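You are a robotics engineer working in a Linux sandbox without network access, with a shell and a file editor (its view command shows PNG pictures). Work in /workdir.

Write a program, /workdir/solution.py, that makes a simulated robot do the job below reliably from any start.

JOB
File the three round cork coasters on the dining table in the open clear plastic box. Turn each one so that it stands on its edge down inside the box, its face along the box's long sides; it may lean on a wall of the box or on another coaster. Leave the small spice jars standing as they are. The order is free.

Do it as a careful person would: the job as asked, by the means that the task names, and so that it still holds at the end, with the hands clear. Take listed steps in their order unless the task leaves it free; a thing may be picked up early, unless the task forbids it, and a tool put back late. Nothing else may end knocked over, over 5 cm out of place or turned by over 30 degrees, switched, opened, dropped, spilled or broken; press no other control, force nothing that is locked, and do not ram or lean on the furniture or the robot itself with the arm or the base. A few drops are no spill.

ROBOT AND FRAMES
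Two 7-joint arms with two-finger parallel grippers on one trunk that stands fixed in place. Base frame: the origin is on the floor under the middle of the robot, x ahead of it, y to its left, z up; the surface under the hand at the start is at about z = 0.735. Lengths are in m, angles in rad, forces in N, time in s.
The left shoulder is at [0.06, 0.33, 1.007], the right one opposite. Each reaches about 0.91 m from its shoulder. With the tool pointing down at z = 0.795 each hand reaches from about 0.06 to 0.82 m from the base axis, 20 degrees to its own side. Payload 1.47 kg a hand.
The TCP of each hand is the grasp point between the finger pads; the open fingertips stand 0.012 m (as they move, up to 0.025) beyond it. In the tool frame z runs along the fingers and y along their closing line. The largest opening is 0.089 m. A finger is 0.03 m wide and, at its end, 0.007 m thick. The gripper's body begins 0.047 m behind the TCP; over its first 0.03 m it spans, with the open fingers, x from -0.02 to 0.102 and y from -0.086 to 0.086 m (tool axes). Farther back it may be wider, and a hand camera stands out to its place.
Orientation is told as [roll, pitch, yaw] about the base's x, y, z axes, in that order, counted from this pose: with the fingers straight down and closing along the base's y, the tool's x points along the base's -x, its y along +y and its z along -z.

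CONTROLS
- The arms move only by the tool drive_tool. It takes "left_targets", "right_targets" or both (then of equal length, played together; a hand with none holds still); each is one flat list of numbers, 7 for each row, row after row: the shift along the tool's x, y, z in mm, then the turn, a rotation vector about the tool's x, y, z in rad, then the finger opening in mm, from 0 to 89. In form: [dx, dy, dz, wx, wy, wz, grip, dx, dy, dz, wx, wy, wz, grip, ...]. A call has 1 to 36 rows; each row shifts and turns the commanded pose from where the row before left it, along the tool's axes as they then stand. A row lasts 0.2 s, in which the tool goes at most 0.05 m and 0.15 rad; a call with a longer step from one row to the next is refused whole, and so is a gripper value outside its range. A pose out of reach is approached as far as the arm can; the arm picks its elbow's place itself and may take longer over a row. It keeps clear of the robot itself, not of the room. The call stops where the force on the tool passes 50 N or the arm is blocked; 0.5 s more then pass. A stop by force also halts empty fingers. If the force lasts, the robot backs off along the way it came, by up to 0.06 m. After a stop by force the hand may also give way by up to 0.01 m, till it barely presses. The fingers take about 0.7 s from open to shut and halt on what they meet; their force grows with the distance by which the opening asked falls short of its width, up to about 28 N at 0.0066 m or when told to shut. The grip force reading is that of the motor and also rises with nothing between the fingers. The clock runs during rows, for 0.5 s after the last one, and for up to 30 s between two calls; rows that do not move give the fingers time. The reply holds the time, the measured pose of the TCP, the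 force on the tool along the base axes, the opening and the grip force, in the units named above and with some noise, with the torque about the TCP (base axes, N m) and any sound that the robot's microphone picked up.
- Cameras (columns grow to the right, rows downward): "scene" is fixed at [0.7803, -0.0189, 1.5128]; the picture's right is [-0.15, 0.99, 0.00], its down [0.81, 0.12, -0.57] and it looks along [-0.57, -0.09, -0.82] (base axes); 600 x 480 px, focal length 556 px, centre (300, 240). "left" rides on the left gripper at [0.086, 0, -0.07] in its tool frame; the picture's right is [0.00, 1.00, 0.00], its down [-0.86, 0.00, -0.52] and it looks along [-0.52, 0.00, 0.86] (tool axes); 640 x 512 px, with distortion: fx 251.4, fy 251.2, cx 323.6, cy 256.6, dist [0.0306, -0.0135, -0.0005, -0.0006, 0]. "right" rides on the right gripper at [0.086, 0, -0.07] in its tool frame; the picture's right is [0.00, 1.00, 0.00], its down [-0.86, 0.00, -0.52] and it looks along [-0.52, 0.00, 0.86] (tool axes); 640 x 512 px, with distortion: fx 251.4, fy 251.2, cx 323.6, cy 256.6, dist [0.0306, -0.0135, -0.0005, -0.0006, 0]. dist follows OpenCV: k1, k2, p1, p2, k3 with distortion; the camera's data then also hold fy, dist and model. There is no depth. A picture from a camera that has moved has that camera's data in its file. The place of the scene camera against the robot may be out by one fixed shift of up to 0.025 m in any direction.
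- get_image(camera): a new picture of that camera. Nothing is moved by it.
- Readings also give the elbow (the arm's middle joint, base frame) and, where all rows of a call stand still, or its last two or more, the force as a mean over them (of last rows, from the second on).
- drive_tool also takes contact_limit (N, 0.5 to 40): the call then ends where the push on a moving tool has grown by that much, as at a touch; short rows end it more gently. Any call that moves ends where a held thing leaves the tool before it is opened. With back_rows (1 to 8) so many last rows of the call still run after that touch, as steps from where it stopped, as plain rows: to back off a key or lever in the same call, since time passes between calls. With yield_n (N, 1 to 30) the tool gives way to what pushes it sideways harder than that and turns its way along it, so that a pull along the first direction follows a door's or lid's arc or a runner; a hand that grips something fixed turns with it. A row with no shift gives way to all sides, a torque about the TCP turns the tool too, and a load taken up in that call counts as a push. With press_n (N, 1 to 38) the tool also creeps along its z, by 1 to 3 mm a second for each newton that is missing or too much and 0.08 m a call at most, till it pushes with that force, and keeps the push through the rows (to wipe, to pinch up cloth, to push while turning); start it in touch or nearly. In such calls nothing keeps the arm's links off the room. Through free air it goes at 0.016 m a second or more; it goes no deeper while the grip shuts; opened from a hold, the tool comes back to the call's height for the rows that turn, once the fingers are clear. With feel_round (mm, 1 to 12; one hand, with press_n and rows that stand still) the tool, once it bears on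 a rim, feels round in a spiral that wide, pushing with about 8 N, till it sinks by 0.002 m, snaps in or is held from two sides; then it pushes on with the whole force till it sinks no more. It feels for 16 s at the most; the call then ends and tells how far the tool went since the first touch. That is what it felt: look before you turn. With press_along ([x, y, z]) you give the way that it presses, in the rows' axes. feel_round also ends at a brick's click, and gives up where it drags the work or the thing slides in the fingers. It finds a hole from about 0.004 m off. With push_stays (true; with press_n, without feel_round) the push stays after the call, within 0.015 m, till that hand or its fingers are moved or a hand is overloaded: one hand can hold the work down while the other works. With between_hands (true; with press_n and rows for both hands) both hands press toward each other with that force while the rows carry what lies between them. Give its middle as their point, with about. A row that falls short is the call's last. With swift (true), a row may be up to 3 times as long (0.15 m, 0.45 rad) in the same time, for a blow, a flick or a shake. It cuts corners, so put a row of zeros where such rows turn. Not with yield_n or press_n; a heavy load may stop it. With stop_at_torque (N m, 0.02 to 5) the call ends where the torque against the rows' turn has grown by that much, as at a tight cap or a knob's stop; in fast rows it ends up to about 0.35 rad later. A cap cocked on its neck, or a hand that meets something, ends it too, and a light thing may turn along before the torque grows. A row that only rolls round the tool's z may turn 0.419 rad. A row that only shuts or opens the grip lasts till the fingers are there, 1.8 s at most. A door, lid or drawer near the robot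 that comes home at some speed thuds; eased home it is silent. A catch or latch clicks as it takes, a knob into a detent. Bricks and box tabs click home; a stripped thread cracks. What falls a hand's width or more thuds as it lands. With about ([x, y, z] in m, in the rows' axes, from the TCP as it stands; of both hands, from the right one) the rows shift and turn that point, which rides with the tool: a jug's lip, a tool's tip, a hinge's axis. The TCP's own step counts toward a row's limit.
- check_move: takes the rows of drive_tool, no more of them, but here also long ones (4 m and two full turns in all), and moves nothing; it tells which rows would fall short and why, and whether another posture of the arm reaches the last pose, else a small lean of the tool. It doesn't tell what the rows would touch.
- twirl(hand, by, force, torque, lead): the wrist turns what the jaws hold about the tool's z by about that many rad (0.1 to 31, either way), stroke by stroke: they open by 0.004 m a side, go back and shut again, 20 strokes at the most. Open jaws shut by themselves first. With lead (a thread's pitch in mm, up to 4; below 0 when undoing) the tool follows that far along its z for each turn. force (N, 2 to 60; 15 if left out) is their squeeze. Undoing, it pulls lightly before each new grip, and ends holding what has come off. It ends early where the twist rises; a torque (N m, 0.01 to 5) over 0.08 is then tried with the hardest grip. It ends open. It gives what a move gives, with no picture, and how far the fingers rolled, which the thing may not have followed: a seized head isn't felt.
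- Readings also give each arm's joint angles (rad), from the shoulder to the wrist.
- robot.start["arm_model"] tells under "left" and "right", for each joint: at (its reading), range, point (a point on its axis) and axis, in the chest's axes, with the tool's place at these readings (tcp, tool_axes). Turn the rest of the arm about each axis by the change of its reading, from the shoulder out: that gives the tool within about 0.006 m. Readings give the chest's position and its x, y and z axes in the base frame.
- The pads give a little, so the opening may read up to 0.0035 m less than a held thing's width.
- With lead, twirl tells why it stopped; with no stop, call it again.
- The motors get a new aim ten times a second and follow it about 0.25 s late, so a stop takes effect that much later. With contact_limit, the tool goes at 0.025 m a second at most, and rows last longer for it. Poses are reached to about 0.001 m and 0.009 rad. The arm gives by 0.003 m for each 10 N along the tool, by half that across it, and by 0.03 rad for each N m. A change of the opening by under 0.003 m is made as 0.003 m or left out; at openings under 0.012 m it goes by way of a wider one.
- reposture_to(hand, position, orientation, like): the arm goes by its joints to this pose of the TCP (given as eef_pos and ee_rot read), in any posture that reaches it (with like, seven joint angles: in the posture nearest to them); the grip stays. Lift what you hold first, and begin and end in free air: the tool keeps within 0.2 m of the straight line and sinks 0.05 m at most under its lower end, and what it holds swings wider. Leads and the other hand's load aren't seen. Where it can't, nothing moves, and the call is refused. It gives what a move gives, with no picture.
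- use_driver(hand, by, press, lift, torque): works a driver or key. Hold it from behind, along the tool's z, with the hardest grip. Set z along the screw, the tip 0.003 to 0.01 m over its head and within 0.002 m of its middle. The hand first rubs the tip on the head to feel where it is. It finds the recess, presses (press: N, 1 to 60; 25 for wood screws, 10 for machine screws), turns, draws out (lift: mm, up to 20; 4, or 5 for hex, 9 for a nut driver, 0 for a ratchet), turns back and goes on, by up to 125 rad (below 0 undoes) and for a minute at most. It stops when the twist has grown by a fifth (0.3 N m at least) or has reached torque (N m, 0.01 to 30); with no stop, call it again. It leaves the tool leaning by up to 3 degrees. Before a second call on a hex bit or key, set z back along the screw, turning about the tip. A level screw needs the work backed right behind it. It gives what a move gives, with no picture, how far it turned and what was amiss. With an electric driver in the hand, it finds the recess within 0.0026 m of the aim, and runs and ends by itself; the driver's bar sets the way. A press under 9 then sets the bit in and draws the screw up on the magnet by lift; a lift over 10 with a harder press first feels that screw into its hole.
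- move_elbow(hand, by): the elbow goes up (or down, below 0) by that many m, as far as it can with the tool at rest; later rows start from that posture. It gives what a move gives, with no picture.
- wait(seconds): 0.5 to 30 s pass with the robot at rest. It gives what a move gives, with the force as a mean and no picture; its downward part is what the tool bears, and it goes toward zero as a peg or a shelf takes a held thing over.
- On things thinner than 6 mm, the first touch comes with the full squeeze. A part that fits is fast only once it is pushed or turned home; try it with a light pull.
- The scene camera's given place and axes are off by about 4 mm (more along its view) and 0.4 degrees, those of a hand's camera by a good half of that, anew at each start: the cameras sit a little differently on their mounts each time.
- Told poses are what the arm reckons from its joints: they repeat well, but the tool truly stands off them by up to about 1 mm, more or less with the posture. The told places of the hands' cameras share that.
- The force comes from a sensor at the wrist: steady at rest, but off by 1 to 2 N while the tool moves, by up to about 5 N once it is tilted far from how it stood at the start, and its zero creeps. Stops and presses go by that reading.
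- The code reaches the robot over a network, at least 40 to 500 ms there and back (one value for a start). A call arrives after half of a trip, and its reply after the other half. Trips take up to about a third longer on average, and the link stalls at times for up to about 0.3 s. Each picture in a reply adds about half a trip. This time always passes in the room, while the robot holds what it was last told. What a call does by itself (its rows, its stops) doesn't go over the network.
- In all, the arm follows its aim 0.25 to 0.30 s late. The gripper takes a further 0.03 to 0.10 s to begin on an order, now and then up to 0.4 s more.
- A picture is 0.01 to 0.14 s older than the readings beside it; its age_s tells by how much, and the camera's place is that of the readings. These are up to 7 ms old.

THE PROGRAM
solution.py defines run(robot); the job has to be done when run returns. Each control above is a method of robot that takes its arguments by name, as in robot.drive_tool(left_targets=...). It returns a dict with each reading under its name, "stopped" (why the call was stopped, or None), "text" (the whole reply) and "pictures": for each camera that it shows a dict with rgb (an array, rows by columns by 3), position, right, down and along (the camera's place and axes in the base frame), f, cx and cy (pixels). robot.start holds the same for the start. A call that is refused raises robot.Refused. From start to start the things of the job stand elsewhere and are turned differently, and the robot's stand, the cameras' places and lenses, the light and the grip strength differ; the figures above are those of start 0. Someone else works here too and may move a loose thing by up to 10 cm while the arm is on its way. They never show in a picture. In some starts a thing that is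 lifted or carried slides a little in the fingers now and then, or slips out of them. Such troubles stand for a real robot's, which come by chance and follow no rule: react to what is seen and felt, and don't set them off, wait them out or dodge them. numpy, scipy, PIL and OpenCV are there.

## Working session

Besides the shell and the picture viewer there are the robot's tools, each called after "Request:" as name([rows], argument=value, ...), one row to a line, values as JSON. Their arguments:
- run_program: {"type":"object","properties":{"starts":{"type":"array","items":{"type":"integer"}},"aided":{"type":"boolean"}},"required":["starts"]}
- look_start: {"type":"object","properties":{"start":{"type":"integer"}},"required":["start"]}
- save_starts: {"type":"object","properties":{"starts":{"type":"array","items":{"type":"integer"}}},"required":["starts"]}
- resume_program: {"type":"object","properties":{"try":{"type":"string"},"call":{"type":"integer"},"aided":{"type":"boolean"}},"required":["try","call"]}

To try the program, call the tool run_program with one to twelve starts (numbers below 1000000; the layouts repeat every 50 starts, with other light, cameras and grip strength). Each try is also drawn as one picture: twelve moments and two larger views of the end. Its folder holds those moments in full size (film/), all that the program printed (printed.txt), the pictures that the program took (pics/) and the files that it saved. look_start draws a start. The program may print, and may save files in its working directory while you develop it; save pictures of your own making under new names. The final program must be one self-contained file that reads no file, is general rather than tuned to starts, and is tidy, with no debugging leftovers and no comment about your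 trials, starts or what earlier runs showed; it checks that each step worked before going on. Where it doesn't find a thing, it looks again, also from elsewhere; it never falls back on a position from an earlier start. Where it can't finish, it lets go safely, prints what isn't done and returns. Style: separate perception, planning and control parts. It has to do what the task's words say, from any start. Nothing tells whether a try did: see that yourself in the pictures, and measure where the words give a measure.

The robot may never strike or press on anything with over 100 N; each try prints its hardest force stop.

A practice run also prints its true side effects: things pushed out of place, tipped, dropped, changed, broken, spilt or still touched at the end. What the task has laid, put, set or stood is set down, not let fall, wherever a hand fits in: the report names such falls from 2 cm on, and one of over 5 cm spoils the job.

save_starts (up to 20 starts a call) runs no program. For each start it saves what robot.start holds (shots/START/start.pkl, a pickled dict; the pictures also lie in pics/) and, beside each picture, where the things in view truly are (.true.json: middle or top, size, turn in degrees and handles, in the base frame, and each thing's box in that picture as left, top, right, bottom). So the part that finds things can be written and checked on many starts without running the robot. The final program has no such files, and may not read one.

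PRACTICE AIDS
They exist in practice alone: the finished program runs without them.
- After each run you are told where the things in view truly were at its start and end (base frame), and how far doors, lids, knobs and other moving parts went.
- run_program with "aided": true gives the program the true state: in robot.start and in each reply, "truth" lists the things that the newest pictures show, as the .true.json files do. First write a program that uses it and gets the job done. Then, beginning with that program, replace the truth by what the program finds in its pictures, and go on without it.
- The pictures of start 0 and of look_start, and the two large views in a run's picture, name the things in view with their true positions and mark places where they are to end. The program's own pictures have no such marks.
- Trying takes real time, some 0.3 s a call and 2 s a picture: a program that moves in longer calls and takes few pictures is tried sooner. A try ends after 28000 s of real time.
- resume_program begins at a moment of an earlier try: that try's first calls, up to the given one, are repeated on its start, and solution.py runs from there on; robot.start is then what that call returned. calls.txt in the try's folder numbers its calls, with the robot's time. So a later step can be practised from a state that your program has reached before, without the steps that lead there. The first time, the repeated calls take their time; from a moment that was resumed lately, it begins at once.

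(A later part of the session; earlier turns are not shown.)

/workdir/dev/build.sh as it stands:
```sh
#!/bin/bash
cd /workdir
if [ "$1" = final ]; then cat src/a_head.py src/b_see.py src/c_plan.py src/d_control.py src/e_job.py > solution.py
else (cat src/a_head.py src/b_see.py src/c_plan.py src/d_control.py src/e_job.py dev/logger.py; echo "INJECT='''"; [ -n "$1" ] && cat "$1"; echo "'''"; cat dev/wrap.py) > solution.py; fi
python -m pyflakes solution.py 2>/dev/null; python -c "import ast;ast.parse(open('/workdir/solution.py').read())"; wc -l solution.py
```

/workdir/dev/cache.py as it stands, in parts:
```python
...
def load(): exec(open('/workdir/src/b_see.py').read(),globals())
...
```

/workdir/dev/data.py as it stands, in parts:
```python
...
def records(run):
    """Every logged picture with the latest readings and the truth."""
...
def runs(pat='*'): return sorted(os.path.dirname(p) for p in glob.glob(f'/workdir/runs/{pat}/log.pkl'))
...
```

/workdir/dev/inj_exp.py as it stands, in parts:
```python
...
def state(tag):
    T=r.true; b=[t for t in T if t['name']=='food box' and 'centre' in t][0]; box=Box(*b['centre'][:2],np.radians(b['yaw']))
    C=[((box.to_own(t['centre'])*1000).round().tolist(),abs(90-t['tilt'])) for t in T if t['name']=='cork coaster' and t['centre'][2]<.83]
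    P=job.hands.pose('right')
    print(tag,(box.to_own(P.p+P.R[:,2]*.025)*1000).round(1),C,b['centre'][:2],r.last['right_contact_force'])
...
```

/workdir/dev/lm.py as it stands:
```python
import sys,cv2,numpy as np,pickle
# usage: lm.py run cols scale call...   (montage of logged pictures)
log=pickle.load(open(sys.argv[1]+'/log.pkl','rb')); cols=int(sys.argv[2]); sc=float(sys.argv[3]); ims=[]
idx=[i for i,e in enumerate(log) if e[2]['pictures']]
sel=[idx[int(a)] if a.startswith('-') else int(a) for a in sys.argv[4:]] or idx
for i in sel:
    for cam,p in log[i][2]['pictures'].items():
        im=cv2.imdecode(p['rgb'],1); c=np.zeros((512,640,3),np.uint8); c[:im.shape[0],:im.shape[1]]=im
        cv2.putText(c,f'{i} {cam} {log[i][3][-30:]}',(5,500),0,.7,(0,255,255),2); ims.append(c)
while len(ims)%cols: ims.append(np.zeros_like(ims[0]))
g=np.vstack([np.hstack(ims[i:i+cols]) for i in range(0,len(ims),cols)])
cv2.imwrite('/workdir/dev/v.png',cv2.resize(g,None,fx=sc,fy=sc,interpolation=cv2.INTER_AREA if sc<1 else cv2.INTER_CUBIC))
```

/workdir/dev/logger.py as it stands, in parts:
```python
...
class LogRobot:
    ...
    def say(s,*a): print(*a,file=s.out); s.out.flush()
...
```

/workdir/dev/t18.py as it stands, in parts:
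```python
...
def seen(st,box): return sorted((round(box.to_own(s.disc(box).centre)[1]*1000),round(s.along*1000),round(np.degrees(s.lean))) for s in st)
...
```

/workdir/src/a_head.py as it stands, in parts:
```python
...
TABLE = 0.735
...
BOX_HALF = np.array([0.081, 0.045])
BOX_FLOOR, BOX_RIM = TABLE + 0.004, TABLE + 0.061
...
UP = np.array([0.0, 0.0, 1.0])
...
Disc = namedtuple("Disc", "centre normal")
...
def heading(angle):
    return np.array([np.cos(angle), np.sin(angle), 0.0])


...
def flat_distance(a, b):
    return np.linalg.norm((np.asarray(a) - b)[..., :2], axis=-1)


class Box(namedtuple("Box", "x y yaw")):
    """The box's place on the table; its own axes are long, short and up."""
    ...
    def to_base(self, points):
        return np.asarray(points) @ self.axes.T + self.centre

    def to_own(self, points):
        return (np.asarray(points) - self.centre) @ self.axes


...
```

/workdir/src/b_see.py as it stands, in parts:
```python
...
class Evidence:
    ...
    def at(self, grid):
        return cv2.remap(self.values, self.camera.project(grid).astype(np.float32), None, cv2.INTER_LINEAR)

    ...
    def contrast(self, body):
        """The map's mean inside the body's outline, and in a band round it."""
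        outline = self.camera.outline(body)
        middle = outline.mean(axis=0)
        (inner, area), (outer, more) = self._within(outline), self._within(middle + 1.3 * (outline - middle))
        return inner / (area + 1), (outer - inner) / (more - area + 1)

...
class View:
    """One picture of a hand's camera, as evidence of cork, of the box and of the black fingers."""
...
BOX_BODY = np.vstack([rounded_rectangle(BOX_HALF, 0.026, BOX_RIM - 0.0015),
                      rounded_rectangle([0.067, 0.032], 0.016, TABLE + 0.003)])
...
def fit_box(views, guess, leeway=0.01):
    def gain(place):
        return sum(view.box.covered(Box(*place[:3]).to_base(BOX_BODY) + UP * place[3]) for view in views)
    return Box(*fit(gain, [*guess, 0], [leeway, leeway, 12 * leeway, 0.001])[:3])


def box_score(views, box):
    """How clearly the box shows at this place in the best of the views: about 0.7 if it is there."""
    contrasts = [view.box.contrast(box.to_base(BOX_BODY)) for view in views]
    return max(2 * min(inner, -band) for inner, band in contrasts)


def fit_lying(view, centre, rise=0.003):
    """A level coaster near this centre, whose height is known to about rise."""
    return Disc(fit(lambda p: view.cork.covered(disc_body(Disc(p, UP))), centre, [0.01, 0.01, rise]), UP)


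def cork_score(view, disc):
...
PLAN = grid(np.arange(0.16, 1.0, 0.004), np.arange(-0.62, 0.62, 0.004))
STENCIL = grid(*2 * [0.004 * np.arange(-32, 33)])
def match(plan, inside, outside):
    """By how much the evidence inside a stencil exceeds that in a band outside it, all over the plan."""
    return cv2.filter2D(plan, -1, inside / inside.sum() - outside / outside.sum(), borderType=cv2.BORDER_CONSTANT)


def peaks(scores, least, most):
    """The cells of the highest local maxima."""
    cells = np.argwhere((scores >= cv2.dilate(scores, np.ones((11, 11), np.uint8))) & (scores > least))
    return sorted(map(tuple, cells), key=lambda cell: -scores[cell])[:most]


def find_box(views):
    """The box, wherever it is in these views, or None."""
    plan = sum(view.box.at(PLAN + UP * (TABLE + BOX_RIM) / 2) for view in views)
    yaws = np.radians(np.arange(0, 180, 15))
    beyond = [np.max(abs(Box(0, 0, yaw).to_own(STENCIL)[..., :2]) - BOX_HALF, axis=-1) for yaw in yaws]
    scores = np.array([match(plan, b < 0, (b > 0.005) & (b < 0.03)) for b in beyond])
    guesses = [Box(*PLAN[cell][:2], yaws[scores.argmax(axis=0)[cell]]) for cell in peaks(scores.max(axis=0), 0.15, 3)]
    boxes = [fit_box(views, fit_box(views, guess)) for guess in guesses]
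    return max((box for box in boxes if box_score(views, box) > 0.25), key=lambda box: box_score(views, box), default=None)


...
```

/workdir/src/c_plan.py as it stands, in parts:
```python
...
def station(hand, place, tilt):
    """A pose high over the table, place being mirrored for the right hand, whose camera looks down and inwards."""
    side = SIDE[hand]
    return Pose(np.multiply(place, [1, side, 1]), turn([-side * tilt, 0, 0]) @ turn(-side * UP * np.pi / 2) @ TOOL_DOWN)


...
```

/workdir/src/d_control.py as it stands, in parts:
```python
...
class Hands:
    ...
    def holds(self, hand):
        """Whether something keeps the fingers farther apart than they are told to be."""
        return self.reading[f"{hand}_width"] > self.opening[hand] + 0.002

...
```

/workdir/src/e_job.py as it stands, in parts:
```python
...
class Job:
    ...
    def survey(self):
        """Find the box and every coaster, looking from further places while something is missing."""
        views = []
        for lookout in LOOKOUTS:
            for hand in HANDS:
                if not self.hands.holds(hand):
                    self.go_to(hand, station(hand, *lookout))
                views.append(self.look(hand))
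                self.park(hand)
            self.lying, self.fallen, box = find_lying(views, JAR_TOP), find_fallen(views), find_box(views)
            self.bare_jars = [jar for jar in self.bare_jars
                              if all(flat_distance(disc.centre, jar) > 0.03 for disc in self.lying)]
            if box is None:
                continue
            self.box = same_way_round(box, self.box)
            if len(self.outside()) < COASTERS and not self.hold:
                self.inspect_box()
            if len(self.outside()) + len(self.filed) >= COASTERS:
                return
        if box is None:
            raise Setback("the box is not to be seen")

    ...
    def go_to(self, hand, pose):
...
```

```bash
cd /workdir && cat > dev/inj_move.py <<'EOF'
rng=np.random.default_rng(int(abs(robot.start['left_eef_pos'][0]*1e4+robot.start['right_eef_pos'][1]*1e6)))
pinch=job.pinch_next; state={'n':0,'box':int(rng.integers(3)),'disc':int(rng.integers(3))}
def shift(): return heading(rng.uniform(0,2*np.pi))*rng.uniform(.012,.10)
def faulty():
    k=3-len(job.lying)
    if k==state['disc']:
        state['disc']=-1; d=shift(); job.lying=[Disc(x.centre+d,x.normal) for x in job.lying]; r.notes.append('DISC%d:%.0f'%(k,1000*np.linalg.norm(d))); r.say('# DISC',d)
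    pinch()
    if k==state['box']:
        state['box']=-1; d=shift(); job.box=Box(job.box.x+d[0],job.box.y+d[1],job.box.yaw+rng.uniform(-.3,.3)); r.notes.append('BOX%d:%.0f'%(k,1000*np.linalg.norm(d))); r.say('# BOX',d)
job.pinch_next=faulty
EOF
dev/build.sh dev/inj_move.py
```

```text
1375 solution.py
```

Request:
run_program(starts=[4,8,10,11,12,14,16,18], aided=true)

```text
start 4: the program ran to its end; ended at 258 s after 96 calls; force stops 0; side effects: none; picture: runs/033_start4/film.png
truly, at the start (base frame, m): cork coaster middle [0.37, -0.05, 0.834], turned 90.0 degrees; food box top [0.506, -0.115, 0.739], turned -173.0 degrees; cork coaster middle [0.45, 0.13, 0.834], turned 90.0 degrees; cork coaster middle [0.45, -0.25, 0.834], turned 90.0 degrees; spice jar middle [0.45, 0.13, 0.781], turned 90.0 degrees; spice jar middle [0.37, -0.05, 0.781], turned 90.0 degrees; spice jar middle [0.45, -0.25, 0.781], turned 90.0 degrees; food box middle [0.506, -0.115, 0.765], turned -173.0 degrees; autumn mug middle [0.588, -0.539, 0.788], turned -130.0 degrees; plastic box lid middle [0.625, -0.675, 0.988], turned 130.0 degrees
truly, at the end (base frame, m): cork coaster middle [0.487, -0.09, 0.785], turned 55.0 degrees; food box top [0.507, -0.114, 0.739], turned -172.0 degrees; cork coaster middle [0.511, -0.08, 0.785], turned 170.0 degrees; cork coaster middle [0.508, -0.148, 0.785], turned 24.0 degrees; lid middle [0.45, -0.25, 0.823], turned 90.0 degrees; spice jar middle [0.45, -0.25, 0.781], turned 90.0 degrees; autumn mug middle [0.588, -0.539, 0.788], turned -130.0 degrees; lid middle [0.45, 0.13, 0.823], turned 90.0 degrees; spice jar middle [0.45, 0.13, 0.781], turned 90.0 degrees; food box middle [0.507, -0.114, 0.765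], turned -172.0 degrees; lid middle [0.37, -0.05, 0.823], turned 90.0 degrees
Setback: the box is not where it was.
Setback: the coaster is not where it was.
All coasters stand in the box.
r:l7 BOX1:35 l:l7 DISC2:60 l:l7 seen [10, 10, 7] t 257.4

start 8: the program ran to its end; ended at 219 s after 92 calls; force stops 0; side effects: none; picture: runs/033_start8/film.png
truly, at the start (base frame, m): cork coaster middle [0.37, -0.05, 0.834], turned 90.0 degrees; food box top [0.574, 0.135, 0.739], turned -68.0 degrees; cork coaster middle [0.45, 0.13, 0.834], turned 90.0 degrees; cork coaster middle [0.45, -0.25, 0.834], turned 90.0 degrees; spice jar middle [0.45, -0.25, 0.781], turned 90.0 degrees; spice jar middle [0.45, 0.13, 0.781], turned 90.0 degrees; spice jar middle [0.37, -0.05, 0.781], turned 90.0 degrees; food box middle [0.574, 0.135, 0.765], turned -68.0 degrees; round trivet middle [0.772, -0.189, 0.739], turned 90.0 degrees
truly, at the end (base frame, m): cork coaster middle [0.598, 0.151, 0.785], turned -44.0 degrees; food box top [0.576, 0.136, 0.739], turned -68.0 degrees; cork coaster middle [0.61, 0.133, 0.785], turned -63.0 degrees; cork coaster middle [0.542, 0.13, 0.785], turned -26.0 degrees; lid middle [0.45, -0.25, 0.823], turned 90.0 degrees; spice jar middle [0.45, -0.25, 0.781], turned 90.0 degrees; autumn mug middle [0.588, -0.539, 0.788], turned -130.0 degrees; lid middle [0.45, 0.13, 0.823], turned 90.0 degrees; spice jar middle [0.45, 0.13, 0.781], turned 90.0 degrees; plastic tub middle [0.445, -0.76, 0.805], turned 90.0 degrees; oilcloth clip middle [0.232, -0.63, 0.723], turned 90.0 degrees; lid middle [0.37, -0.05, 0.823], turned 90.0 degrees; food box middle [0.576, 0.136, 0.765], turned -68.0 degrees
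Setback: the coaster is not where it was.
Setback: the box is not where it was.
All coasters stand in the box.
r:l7 DISC1:91 l:l7 BOX2:38 l:l5 seen [5, 5, 7] t 218.4

start 10: the program ran to its end; ended at 341 s after 180 calls; force stops 0; side effects: none; picture: runs/033_start10/film.png
truly, at the start (base frame, m): cork coaster middle [0.42, -0.05, 0.834], turned 90.0 degrees; food box top [0.646, 0.019, 0.739], turned 137.0 degrees; cork coaster middle [0.5, 0.13, 0.834], turned 90.0 degrees; cork coaster middle [0.5, -0.25, 0.834], turned 90.0 degrees; spice jar middle [0.5, 0.13, 0.781], turned 90.0 degrees; spice jar middle [0.5, -0.25, 0.781], turned 90.0 degrees; spice jar middle [0.42, -0.05, 0.781], turned 90.0 degrees; food box middle [0.646, 0.019, 0.765], turned 137.0 degrees
truly, at the end (base frame, m): cork coaster middle [0.5, 0.13, 0.834], turned 90.0 degrees; food box top [0.645, 0.019, 0.739], turned 138.0 degrees; cork coaster middle [0.673, 0.04, 0.785], turned -1.0 degrees; cork coaster middle [0.62, -0.003, 0.785], turned -28.0 degrees; lid middle [0.5, -0.25, 0.823], turned 90.0 degrees; spice jar middle [0.5, -0.25, 0.781], turned 90.0 degrees; autumn mug middle [0.638, -0.539, 0.788], turned -130.0 degrees; lid middle [0.5, 0.13, 0.823], turned 90.0 degrees; spice jar middle [0.5, 0.13, 0.781], turned 90.0 degrees; lid middle [0.42, -0.05, 0.823], turned 90.0 degrees; plastic tub middle [0.495, -0.76, 0.805], turned 90.0 degrees
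Setback: the coaster is not where it was.
Setback: the box is not where it was.
Setback: the box is not to be seen.
Setback: the box is not to be seen.
Setback: the box is not to be seen.
Setback: the box is not to be seen.
Setback: the box is not to be seen.
Setback: the box is not to be seen.
Not done: only 2 of 3 coasters are seen to stand upright in the box.
DISC0:27 r:l7 l:l7 BOX2:77 lay_held seen [8, 6] t 340.4

start 11: the program ran to its end; ended at 229 s after 94 calls; force stops 0; side effects: none; picture: runs/033_start11/film.png
truly, at the start (base frame, m): cork coaster middle [0.37, 0.0, 0.834], turned 90.0 degrees; food box top [0.594, 0.123, 0.739], turned -130.0 degrees; cork coaster middle [0.45, 0.18, 0.834], turned 90.0 degrees; cork coaster middle [0.45, -0.2, 0.834], turned 90.0 degrees; spice jar middle [0.45, 0.18, 0.781], turned 90.0 degrees; spice jar middle [0.45, -0.2, 0.781], turned 90.0 degrees; food box middle [0.594, 0.123, 0.765], turned -130.0 degrees; spice jar middle [0.37, 0.0, 0.781], turned 90.0 degrees; oilcloth clip middle [0.74, 0.583, 0.723], turned 90.0 degrees; round trivet middle [0.772, -0.139, 0.739], turned 90.0 degrees
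truly, at the end (base frame, m): cork coaster middle [0.572, 0.148, 0.785], turned 36.0 degrees; food box top [0.594, 0.122, 0.739], turned -130.0 degrees; cork coaster middle [0.625, 0.119, 0.786], turned 43.0 degrees; cork coaster middle [0.613, 0.093, 0.785], turned 56.0 degrees; lid middle [0.45, -0.2, 0.823], turned 90.0 degrees; autumn mug middle [0.588, -0.489, 0.788], turned -130.0 degrees; lid middle [0.45, 0.18, 0.823], turned 90.0 degrees; spice jar middle [0.45, -0.2, 0.781], turned 90.0 degrees; spice jar middle [0.45, 0.18, 0.781], turned 90.0 degrees
Setback: the box is not where it was.
Setback: the coaster is not where it was.
All coasters stand in the box.
BOX0:69 r:l7 r:l7 DISC2:50 l:l5 seen [7, 7, 7] t 229.0

start 12: the program ran to its end; ended at 220 s after 89 calls; force stops 0; side effects: none; picture: runs/033_start12/film.png
truly, at the start (base frame, m): cork coaster middle [0.37, 0.0, 0.834], turned 90.0 degrees; food box top [0.51, -0.03, 0.739], turned 4.0 degrees; cork coaster middle [0.45, 0.18, 0.834], turned 90.0 degrees; cork coaster middle [0.45, -0.2, 0.834], turned 90.0 degrees; spice jar middle [0.45, -0.2, 0.781], turned 90.0 degrees; spice jar middle [0.45, 0.18, 0.781], turned 90.0 degrees; spice jar middle [0.37, 0.0, 0.781], turned 90.0 degrees; food box middle [0.51, -0.03, 0.765], turned 4.0 degrees; autumn mug middle [0.588, -0.489, 0.788], turned -130.0 degrees; round trivet middle [0.772, -0.139, 0.739], turned 90.0 degrees
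truly, at the end (base frame, m): cork coaster middle [0.537, -0.055, 0.785], turned 147.0 degrees; food box top [0.515, -0.031, 0.739], turned 2.0 degrees; cork coaster middle [0.523, 0.003, 0.785], turned 167.0 degrees; cork coaster middle [0.506, -0.065, 0.785], turned 15.0 degrees; lid middle [0.45, -0.2, 0.823], turned 90.0 degrees; lid middle [0.45, 0.18, 0.823], turned 90.0 degrees; autumn mug middle [0.588, -0.489, 0.788], turned -130.0 degrees; spice jar middle [0.45, -0.2, 0.781], turned 90.0 degrees; spice jar middle [0.45, 0.18, 0.781], turned 90.0 degrees; plastic tub middle [0.445, -0.71, 0.805], turned 90.0 degrees; oilcloth clip middle [0.232, -0.58, 0.723], turned 90.0 degrees
Setback: no hand can bring a coaster to the box.
Setback: the coaster cannot be brought over the box.
All coasters stand in the box.
l:l7 DISC1:93 BOX1:82 r:l7 r:l5 seen [6, 7, 7] t 219.9

start 14: the program ran to its end; ended at 330 s after 183 calls; force stops 0; side effects: none; picture: runs/033_start14/film.png
truly, at the start (base frame, m): cork coaster middle [0.37, 0.0, 0.834], turned 90.0 degrees; food box top [0.629, 0.15, 0.739], turned -81.0 degrees; cork coaster middle [0.45, 0.18, 0.834], turned 90.0 degrees; cork coaster middle [0.45, -0.2, 0.834], turned 90.0 degrees; spice jar middle [0.45, -0.2, 0.781], turned 90.0 degrees; spice jar middle [0.45, 0.18, 0.781], turned 90.0 degrees; spice jar middle [0.37, 0.0, 0.781], turned 90.0 degrees; food box middle [0.629, 0.15, 0.765], turned -81.0 degrees
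truly, at the end (base frame, m): cork coaster middle [0.448, 0.18, 0.834], turned 87.0 degrees; food box top [0.629, 0.151, 0.739], turned -80.0 degrees; cork coaster middle [0.664, 0.147, 0.786], turned -58.0 degrees; cork coaster middle [0.595, 0.149, 0.785], turned -42.0 degrees; lid middle [0.45, -0.2, 0.823], turned 90.0 degrees; autumn mug middle [0.588, -0.489, 0.788], turned -130.0 degrees; lid middle [0.45, 0.18, 0.823], turned 90.0 degrees; spice jar middle [0.45, -0.2, 0.781], turned 90.0 degrees; spice jar middle [0.45, 0.18, 0.781], turned 90.0 degrees; plastic tub middle [0.445, -0.71, 0.805], turned 90.0 degrees
Setback: the coaster is not where it was.
Setback: the box is not where it was.
Setback: the box is not to be seen.
Setback: the box is not to be seen.
Setback: the box is not to be seen.
Setback: the box is not to be seen.
Setback: the box is not to be seen.
Setback: the box is not to be seen.
Not done: only 2 of 3 coasters are seen to stand upright in the box.
r:l7 DISC1:17 l:l7 BOX2:26 lay_held seen [7, 6] t 329.8

start 16: the program ran to its end; ended at 220 s after 94 calls; force stops 0; side effects: none; picture: runs/033_start16/film.png
truly, at the start (base frame, m): cork coaster middle [0.37, 0.0, 0.834], turned 90.0 degrees; food box top [0.623, 0.075, 0.739], turned 144.0 degrees; cork coaster middle [0.45, 0.18, 0.834], turned 90.0 degrees; cork coaster middle [0.45, -0.2, 0.834], turned 90.0 degrees; spice jar middle [0.45, -0.2, 0.781], turned 90.0 degrees; spice jar middle [0.45, 0.18, 0.781], turned 90.0 degrees; spice jar middle [0.37, 0.0, 0.781], turned 90.0 degrees; food box middle [0.623, 0.075, 0.765], turned 144.0 degrees; autumn mug middle [0.588, -0.489, 0.788], turned -130.0 degrees; round trivet middle [0.772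, -0.139, 0.739], turned 90.0 degrees
truly, at the end (base frame, m): cork coaster middle [0.62, 0.047, 0.785], turned 5.0 degrees; food box top [0.625, 0.075, 0.739], turned 146.0 degrees; cork coaster middle [0.651, 0.098, 0.785], turned 130.0 degrees; cork coaster middle [0.597, 0.055, 0.785], turned -22.0 degrees; lid middle [0.45, -0.2, 0.823], turned 90.0 degrees; lid middle [0.45, 0.18, 0.823], turned 90.0 degrees; autumn mug middle [0.588, -0.489, 0.788], turned -130.0 degrees; spice jar middle [0.45, -0.2, 0.781], turned 90.0 degrees; spice jar middle [0.45, 0.18, 0.781], turned 90.0 degrees; plastic tub middle [0.445, -0.71, 0.805], turned 90.0 degrees; oilcloth clip middle [0.232, -0.58, 0.723], turned 90.0 degrees; steel roasting pan middle [0.71, -0.725, 0.937], turned 130.0 degrees
Setback: the coaster is not where it was.
Setback: the box is not where it was.
All coasters stand in the box.
r:l7 DISC1:36 l:l7 BOX2:84 r:l5 seen [8, 7, 8] t 219.8

start 18: the program ran to its end; ended at 234 s after 92 calls; force stops 0; side effects: none; picture: runs/033_start18/film.png
truly, at the start (base frame, m): cork coaster middle [0.37, 0.0, 0.834], turned 90.0 degrees; food box top [0.589, 0.089, 0.739], turned 70.0 degrees; cork coaster middle [0.45, 0.18, 0.834], turned 90.0 degrees; cork coaster middle [0.45, -0.2, 0.834], turned 90.0 degrees; spice jar middle [0.45, 0.18, 0.781], turned 90.0 degrees; spice jar middle [0.45, -0.2, 0.781], turned 90.0 degrees; spice jar middle [0.37, 0.0, 0.781], turned 90.0 degrees; food box middle [0.589, 0.089, 0.765], turned 70.0 degrees; round trivet middle [0.772, -0.139, 0.739], turned 90.0 degrees; autumn mug middle [0.588, -0.489, 0.788], turned -130.0 degrees
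truly, at the end (base frame, m): cork coaster middle [0.558, 0.084, 0.785], turned 32.0 degrees; food box top [0.589, 0.09, 0.739], turned 71.0 degrees; cork coaster middle [0.56, 0.11, 0.786], turned -136.0 degrees; cork coaster middle [0.616, 0.069, 0.785], turned -144.0 degrees; lid middle [0.45, -0.2, 0.823], turned 90.0 degrees; lid middle [0.45, 0.18, 0.823], turned 90.0 degrees; autumn mug middle [0.588, -0.489, 0.788], turned -130.0 degrees; spice jar middle [0.45, -0.2, 0.781], turned 90.0 degrees; spice jar middle [0.45, 0.18, 0.781], turned 90.0 degrees; plastic tub middle [0.445, -0.71, 0.805], turned 90.0 degrees; oilcloth clip middle [0.232, -0.58, 0.723], turned 90.0 degrees; steel roasting pan middle [0.71, -0.725, 0.937], turned 130.0 degrees
Setback: the box is not where it was.
Setback: the coaster is not where it was.
All coasters stand in the box.
BOX0:14 r:l7 DISC1:22 l:l7 r:l5 seen [7, 7, 7] t 233.0
```

```bash
cd /workdir && cat dev/data.py dev/base.py | head -60; cat > dev/t23.py <<'EOF'
exec(open('/workdir/dev/data.py').read())
import sys
for run in runs(sys.argv[1]):
    log=pickle.load(open(run+'/log.pkl','rb')); out=[]; views=[]
    for i,(n,k,r,tag) in enumerate(log):
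        b=[t for t in r.get('truth') or [] if t['name']=='food box' and 'centre' in t]
        if b: box=Box(*b[0]['centre'][:2],np.radians(b[0]['yaw']))
        if n=='get_image' and 'survey/look' in tag:
            cam=k['camera']; p=dict(r['pictures'][cam]); p['rgb']=cv2.imdecode(p['rgb'],1)[...,::-1]
            v=View(p,np.zeros(3)); out.append((i,cam[0],np.round(v.box.contrast(box.to_base(BOX_BODY)),2).tolist()))
    print(run,out[:12])
EOF
python dev/t23.py '033_start1[04]'
```

```text
import pickle,glob,os,json
exec(open('/workdir/src/a_head.py').read())
np.set_printoptions(precision=3,suppress=True,linewidth=200)
def records(run):
    """Every logged picture with the latest readings and the truth."""
    log=pickle.load(open(run+'/log.pkl','rb')); reading=None; box=None; out=[]
    for i,(n,k,r,tag) in enumerate(log):
        if 'clock' in r and 'left_eef_pos' in r: reading=r
        T=r.get('truth') or []
        b=[t for t in T if t['name']=='food box' and 'centre' in t]
        if b: box=Box(*b[0]['centre'][:2],np.radians(b[0]['yaw']))
        for cam,p in r['pictures'].items():
            pic=dict(p); pic['rgb']=cv2.imdecode(p['rgb'],1)[...,::-1].copy()
            d=dict(run=run,i=i,cam=cam,pic=pic,box=box,truth=T,tag=tag,coasters=[t for t in T if t['name']=='cork coaster'],kind='scene' if cam=='scene' else 'start' if i==0 else '')
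            if cam!='scene':
                P=Pose(np.array(reading[cam+'_eef_pos']),Rotation.from_euler('xyz',reading[cam+'_ee_rot']).as_matrix()@TOOL_DOWN); w=reading[cam+'_width']; d['pose']=P; d['width']=w
                if i:
                    down=-P.R[2,2]>.6; held=w<.01
                    d['kind']=('park' if abs(P.p[2]-1.06)<.005 and abs(abs(P.p[1])-.42)<.01 else 'survey' if abs(P.p[2]-1.04)<.005 and abs(abs(P.p[1])-.22)<.01 else
                      ('overbox' if P.p[2]>.935 else 'mouth' if P.p[2]>.875 else 'low') if down and held else 'after' if down else 'lifted' if held else 'over' if P.p[2]>.9 else 'beside')
            out.append(d)
    return out
def runs(pat='*'): return sorted(os.path.dirname(p) for p in glob.glob(f'/workdir/runs/{pat}/log.pkl'))
def project(pic,X):
    R=np.array([pic['right'],pic['down'],pic['along']]); x=(np.asarray(X,float)-pic['position'])@R.T
    u=x[...,0]/x[...,2]; v=x[...,1]/x[...,2]
    if 'dist' in pic:
        k1,k2,p1,p2,k3=pic['dist']; r=u*u+v*v; g=1+k1*r+k2*r*r
        u,v=u*g+2*p1*u*v+p2*(r+2*u*u),v*g+p1*(r+2*v*v)+2*p2*u*v
    return np.stack([pic['cx']+pic['f']*u,pic['cy']+pic.get('fy',pic['f'])*v],-1)
def sheet(ims,cols,scale=1,path='/workdir/dev/v.png'):
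    h=max(i.shape[0] for i in ims); w=max(i.shape[1] for i in ims); out=[]
    for im in ims:
        if im.ndim==2: im=np.dstack([im]*3)
        c=np.zeros((h,w,3),np.uint8); c[:im.shape[0],:im.shape[1]]=np.clip(im,0,255); out.append(c)
    while len(out)%cols: out.append(np.zeros_like(out[0]))
    g=np.vstack([np.hstack(out[i:i+cols]) for i in range(0,len(out),cols)])
    cv2.imwrite(path,cv2.resize(g,None,fx=scale,fy=scale,interpolation=cv2.INTER_AREA if scale<1 else cv2.INTER_CUBIC)[...,::-1])
import time, pickle
import numpy as np, cv2
from scipy.spatial.transform import Rotation as Rot
R0=np.diag([-1.,1,-1])
def rpy2R(r): return Rot.from_euler('xyz',r).as_matrix()@R0
def R2rpy(R): return Rot.from_matrix(R@R0).as_euler('xyz')
def unit(v): v=np.asarray(v,float); return v/np.linalg.norm(v)
def frame(z,y):
    z=unit(z); y=np.asarray(y,float); y=unit(y-z*(y@z)); return np.column_stack([np.cross(y,z),y,z])
CAM_P=np.array([.086,0,-.07]); CAM_R=np.column_stack([[0,1,0],[-.857,0,-.515],[-.515,0,.857]])
def look_pose(eye,target,right):
    a=unit(np.array(target)-eye); r=np.asarray(right,float); r=unit(r-a*(r@a)); d=np.cross(a,r)
    R=np.column_stack([r,d,a])@CAM_R.T
    R=Rot.from_matrix(R).as_matrix()
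    return np.array(eye)-R@CAM_P,R
class Bot:
    def __init__(s,robot):
        s.r=robot; s.last=robot.start; s.grip={'left':89,'right':89}; s.log=[]
    def pose(s,h): return np.array(s.last[h+'_eef_pos']),rpy2R(s.last[h+'_ee_rot'])
    def rows(s,h,wps,step=.04,turn=.13,grip=None):
        p,R=s.pose(h); out=[]
        for p1,R1 in wps:Traceback (most recent call last):
  File "/workdir/dev/t23.py", line 10, in <module>
    v=View(p,np.zeros(3)); out.append((i,cam[0],np.round(v.box.contrast(box.to_base(BOX_BODY)),2).tolist()))
      ^^^^
NameError: name 'View' is not defined. Did you mean: 'views'?
```

```bash
cd /workdir && sed -i "1a exec(open('/workdir/src/b_see.py').read())" dev/t23.py && python dev/t23.py '033_start1[04]'; python - <<'EOF'
import pickle,subprocess
log=pickle.load(open('/workdir/runs/033_start14/log.pkl','rb'))
idx=[i for i,e in enumerate(log) if e[0]=='get_image' and 'survey/look' in e[3]][4:10]
subprocess.run(['python','dev/lm.py','runs/033_start14','3','0.62']+[str(i) for i in idx])
EOF
```

```text
/workdir/runs/033_start10 [(2, 'l', [0.41, -0.34]), (5, 'r', [0.35, -0.35]), (13, 'l', [0.41, -0.34]), (16, 'r', [0.35, -0.34]), (71, 'l', [-0.0, -0.0]), (74, 'r', [0.13, -0.33]), (76, 'l', [-0.0, -0.0]), (79, 'r', [-0.0, -0.17]), (81, 'l', [-0.0, -0.0]), (84, 'r', [-0.0, -0.0]), (88, 'l', [-0.0, -0.0]), (91, 'r', [0.14, -0.34])]
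/workdir/runs/033_start14 [(2, 'l', [0.41, -0.46]), (5, 'r', [0.18, -0.11]), (33, 'l', [0.36, -0.46]), (36, 'r', [0.16, -0.1]), (74, 'l', [0.08, -0.15]), (77, 'r', [0.1, -0.11]), (79, 'l', [0.07, -0.15]), (82, 'r', [-0.0, -0.01]), (84, 'l', [0.07, -0.15]), (87, 'r', [0.0, 0.0]), (91, 'l', [0.08, -0.15]), (94, 'r', [0.1, -0.1])]
```

View /workdir/dev/v.png

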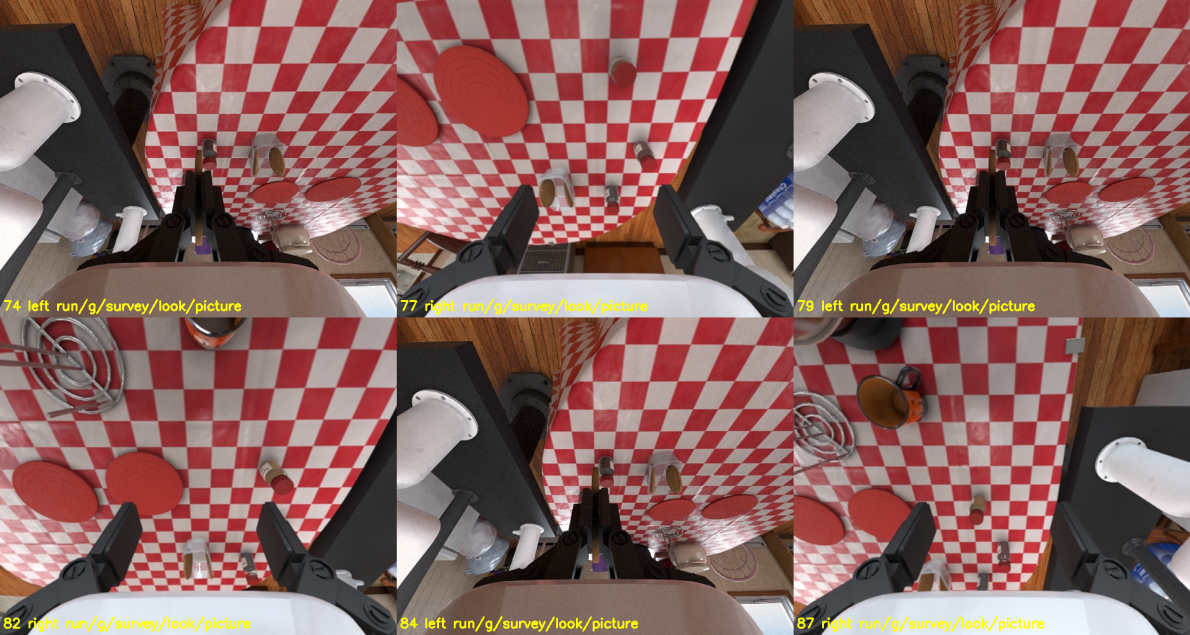

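```bash
cd /workdir && cat > dev/t24.py <<'EOF'
exec(open('/workdir/dev/data.py').read())
exec(open('/workdir/src/b_see.py').read())
import sys
from multiprocessing import Pool
def one(run):
    out=[]; seen=set()
    R=[d for d in records(run) if 'survey/look' in d['tag'] and d['box'] is not None]
    for a,b in zip(R[::2],R[1::2]):
        if abs(b['pose'].p[0]-.5)>.01 and abs(a['pose'].p[0]-.5)>.01: continue
        n=sum(flat_distance(t['centre'],a['box'].centre)<.07 and t['centre'][2]<.8 for t in a['coasters']+b['coasters'])//2
        key=(n,round(a['pose'].p[1],1),round(b['pose'].p[1],1))
        if not n or key in seen: continue
        seen.add(key)
        V=[View(d['pic'],np.zeros(3)) for d in (a,b)]; f=find_box(V)
        out.append('%s %s score %.2f %s'%(os.path.basename(run),key,box_score(V,a['box']),'NONE' if f is None else '%.0f'%(1000*flat_distance(f.centre,a['box'].centre))))
    return out
for o in Pool(4).map(one,[r for p in sys.argv[1:] for r in runs(p)]):
    for l in o: print(l)
EOF
python dev/t24.py '019*' '02[01]*' '033*' | sed 's/np.float64//g;s/np.int64//g'
```

```text
019_start23 ((2), (0.1), (-0.2)) score 0.47 3
019_start23 ((2), (0.2), (-0.2)) score 0.34 2
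019_start23 ((2), (0.2), (-0.1)) score 0.33 2
019_start24 ((1), (0.1), (-0.2)) score 0.60 1
019_start24 ((2), (0.2), (-0.2)) score 0.45 5
019_start24 ((2), (0.1), (-0.1)) score 0.46 4
019_start25 ((1), (0.2), (-0.2)) score 0.60 2
019_start25 ((2), (0.1), (-0.2)) score 0.50 1
019_start25 ((2), (0.1), (-0.1)) score 0.49 0
019_start27 ((1), (0.2), (-0.2)) score 0.74 2
019_start27 ((1), (0.1), (0.2)) score 0.83 2
019_start27 ((1), (-0.1), (0.3)) score 0.77 3
020_start27 ((2), (0.2), (-0.1)) score 0.55 2
020_start27 ((2), (0.2), (-0.2)) score 0.55 2
020_start27 ((2), (0.1), (-0.1)) score 0.56 2
020_start28 ((1), (0.1), (-0.2)) score 0.51 4
020_start28 ((1), (0.2), (-0.2)) score 0.52 4
020_start28 ((1), (0.2), (-0.1)) score 0.51 4
020_start28 ((1), (0.1), (-0.1)) score 0.51 4
020_start29 ((2), (0.1), (-0.2)) score 0.26 6
020_start29 ((2), (0.2), (-0.2)) score 0.26 5
020_start29 ((2), (0.2), (-0.1)) score 0.27 5
020_start29 ((2), (0.1), (-0.1)) score 0.25 6
020_start31 ((2), (0.1), (-0.2)) score 0.46 9
020_start31 ((2), (0.1), (-0.1)) score 0.46 9
020_start31 ((2), (0.2), (-0.2)) score 0.47 9
020_start32 ((2), (0.2), (-0.2)) score 0.51 1
020_start32 ((2), (0.2), (-0.1)) score 0.50 3
020_start33 ((2), (0.1), (-0.2)) score 0.48 2
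020_start33 ((2), (0.2), (-0.2)) score 0.48 2
020_start33 ((2), (0.1), (-0.1)) score 0.48 1
020_start33 ((2), (0.2), (-0.1)) score 0.48 2
021_start27 ((2), (0.2), (-0.1)) score 0.65 2
021_start28 ((2), (0.2), (-0.1)) score 0.58 3
021_start28 (3, (0.2), (-0.2)) score 0.68 3
021_start28 (3, (0.1), (-0.2)) score 0.49 4
021_start29 ((1), (0.1), (-0.1)) score 0.49 5
021_start29 ((2), (0.1), (-0.1)) score 0.34 5
021_start33 ((2), (0.2), (-0.1)) score 0.55 2
033_start10 ((2), (0.4), (-0.2)) score 0.27 NONE
033_start10 ((2), (0.4), (-0.1)) score 0.28 NONE
033_start11 ((2), (0.2), (-0.1)) score 0.54 3
033_start12 ((1), (0.1), (-0.1)) score 0.75 1
033_start12 ((1), (0.2), (-0.4)) score 0.74 6
033_start14 ((1), (0.1), (-0.2)) score 0.72 6
033_start14 ((2), (0.4), (-0.2)) score 0.19 NONE
033_start14 ((2), (0.4), (-0.1)) score 0.19 NONE
033_start16 ((1), (0.2), (-0.2)) score 0.65 6
033_start16 ((2), (0.2), (-0.4)) score 0.57 5
033_start18 ((1), (0.1), (-0.2)) score 0.71 3
033_start4 ((1), (0.4), (-0.1)) score 0.68 3
033_start4 ((2), (0.1), (-0.2)) score 0.56 3
033_start8 ((1), (0.2), (-0.1)) score 0.78 2
033_start8 ((2), (0.4), (-0.2)) score 0.27 10
```

```bash
cd /workdir && python - <<'EOF'
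p='src/b_see.py'; s=open(p).read()
a=s.index('def box_score'); b=s.index('def fit_lying')
s=s[:a]+'''def box_score(views, box):
    """How clearly the box shows at this place in the best of the views: about 0.7 if it is there."""
    body, scores = box.to_base(BOX_BODY), []
    for view in views:
        inner, band = view.box.contrast(body)
        not_hidden = max((1 - view.cork.contrast(body)[0]) / 2, 0.5)
        scores.append(2 * min(inner / not_hidden, -band))
    return max(scores)


'''+s[b:]
open(p,'w').write(s)
p='src/e_job.py'; s=open(p).read()
s=s.replace('''                if not self.hands.holds(hand):
                    self.go_to(hand, station(hand, *lookout))
''','''                self.go_to(hand, station(hand, *lookout))
''')
open(p,'w').write(s)
EOF
cat > dev/t25.py <<'EOF'
exec(open('/workdir/dev/data.py').read())
exec(open('/workdir/src/b_see.py').read())
import sys
from multiprocessing import Pool
def cands(views):
    plan = sum(view.box.at(PLAN + UP * (TABLE + BOX_RIM) / 2) for view in views)
    yaws = np.radians(np.arange(0, 180, 15))
    beyond = [np.max(abs(Box(0, 0, yaw).to_own(STENCIL)[..., :2]) - BOX_HALF, axis=-1) for yaw in yaws]
    scores = np.array([match(plan, b < 0, (b > 0.005) & (b < 0.03)) for b in beyond])
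    guesses = [Box(*PLAN[cell][:2], yaws[scores.argmax(axis=0)[cell]]) for cell in peaks(scores.max(axis=0), 0.15, 3)]
    return [fit_box(views, fit_box(views, guess)) for guess in guesses]
def one(run):
    out=[]; seen=set()
    R=[d for d in records(run) if 'survey/look' in d['tag'] and d['box'] is not None]
    for a,b in zip(R[::2],R[1::2]):
        if abs(b['pose'].p[0]-.5)>.01 or abs(a['pose'].p[0]-.5)>.01: continue
        n=sum(flat_distance(t['centre'],a['box'].centre)<.07 and t['centre'][2]<.8 for t in a['coasters']+b['coasters'])//2
        if n in seen: continue
        seen.add(n)
        V=[View(d['pic'],np.zeros(3)) for d in (a,b)]; C=cands(V)
        t=max([box_score(V,c) for c in C if flat_distance(c.centre,a['box'].centre)<.02],default=-1)
        f=max([box_score(V,c) for c in C if flat_distance(c.centre,a['box'].centre)>.02],default=-1)
        out.append((round(t,2),round(f,2),int(n),os.path.basename(run)))
    return out
A=sum(Pool(4).map(one,[r for p in sys.argv[1:] for r in runs(p)]),[])
A=[(float(a),float(b),c,d) for a,b,c,d in A]
print(len(A)); print(sorted(A)[:6]); print(sorted(A,key=lambda a:-a[1])[:6])
EOF
python dev/t25.py '01[689]*' '02[01]*' '033*'
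```

```text
72
[(0.51, -0.37, 0, '016_start7'), (0.53, -0.22, 2, '020_start29'), (0.54, -1.0, 1, '019_start25'), (0.57, -1.0, 2, '021_start29'), (0.58, -0.48, 2, '033_start4'), (0.61, -0.49, 2, '019_start25')]
[(0.64, 0.36, 2, '019_start24'), (0.77, 0.18, 2, '021_start28'), (0.9, 0.18, 1, '033_start16'), (0.68, 0.14, 1, '021_start29'), (0.9, 0.03, 0, '021_start27'), (0.9, 0.02, 0, '019_start27')]
```

```bash
cd /workdir && sed -i 's/box_score(views, box) > 0.25/box_score(views, box) > 0.3/' src/b_see.py && dev/build.sh final && awk 'length>120{print FILENAME": "FNR": "length": "$0}' src/*.py; python - <<'EOF'
import ast,re
s=open('/workdir/solution.py').read(); t=ast.parse(s)
names=set()
for n in ast.walk(t):
    if isinstance(n,(ast.FunctionDef,ast.ClassDef)): names.add(n.name)
    if isinstance(n,ast.Name) and isinstance(n.ctx,ast.Store): names.add(n.id)
print([n for n in names if len(re.findall(r'\b'+n+r'\b',s))<2])
for f in ast.walk(t):
    if isinstance(f,ast.FunctionDef):
        st={n.id for n in ast.walk(f) if isinstance(n,ast.Name) and isinstance(n.ctx,ast.Store)}|{a.arg for a in f.args.args}
        ld={n.id for n in ast.walk(f) if isinstance(n,ast.Name) and isinstance(n.ctx,ast.Load)}
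        if st-ld-{'_','self'}: print(f.name,st-ld-{'_','self'})
EOF
```

```text
1297 solution.py
src/b_see.py: 110: 122:         pale = cv2.morphologyEx(ramp(redness, 0.055, 0.11) * (1 - red) * cloth, cv2.MORPH_OPEN, np.ones((3, 3), np.uint8))
src/b_see.py: 124: 132: FINGER_BODY = np.array([(x, y, z) for x in (-0.0134, 0.0153) for y, z in ((0, 0.01), (0.0073, 0.01), (0, -0.022), (0.008, -0.022))])
src/b_see.py: 146: 128:         change = minimize(loss, change, method="Nelder-Mead", options={"initial_simplex": simplex, "xatol": 0.02, "fatol": 1}).x
src/b_see.py: 243: 122:         guesses = [guess if guess and guess.wall == wall else Stand(wall, WALL_LEAN, 0, WALL_OFFSET, 0) for wall in WALLS]
src/b_see.py: 275: 122:     return max((box for box in boxes if box_score(views, box) > 0.3), key=lambda box: box_score(views, box), default=None)
src/c_plan.py: 235: 133:     swung = travel(arm, way, [(pinch_poses(disc, frame(heading(outward + off), sign * UP), grip)[0], 0, {"swing": off, "sign": sign})
src/c_plan.py: 275: 121:     return Slot(wall, -np.copysign(NEXT_SHIFT, front.along), front.lane - LANE_PITCH, [stand.disc(box) for stand in row],
src/c_plan.py: 309: 124:                                                        np.radians([0, 7, 14, 21]), np.radians(range(-36, 37, 12)), (1, -1)):
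[]
```

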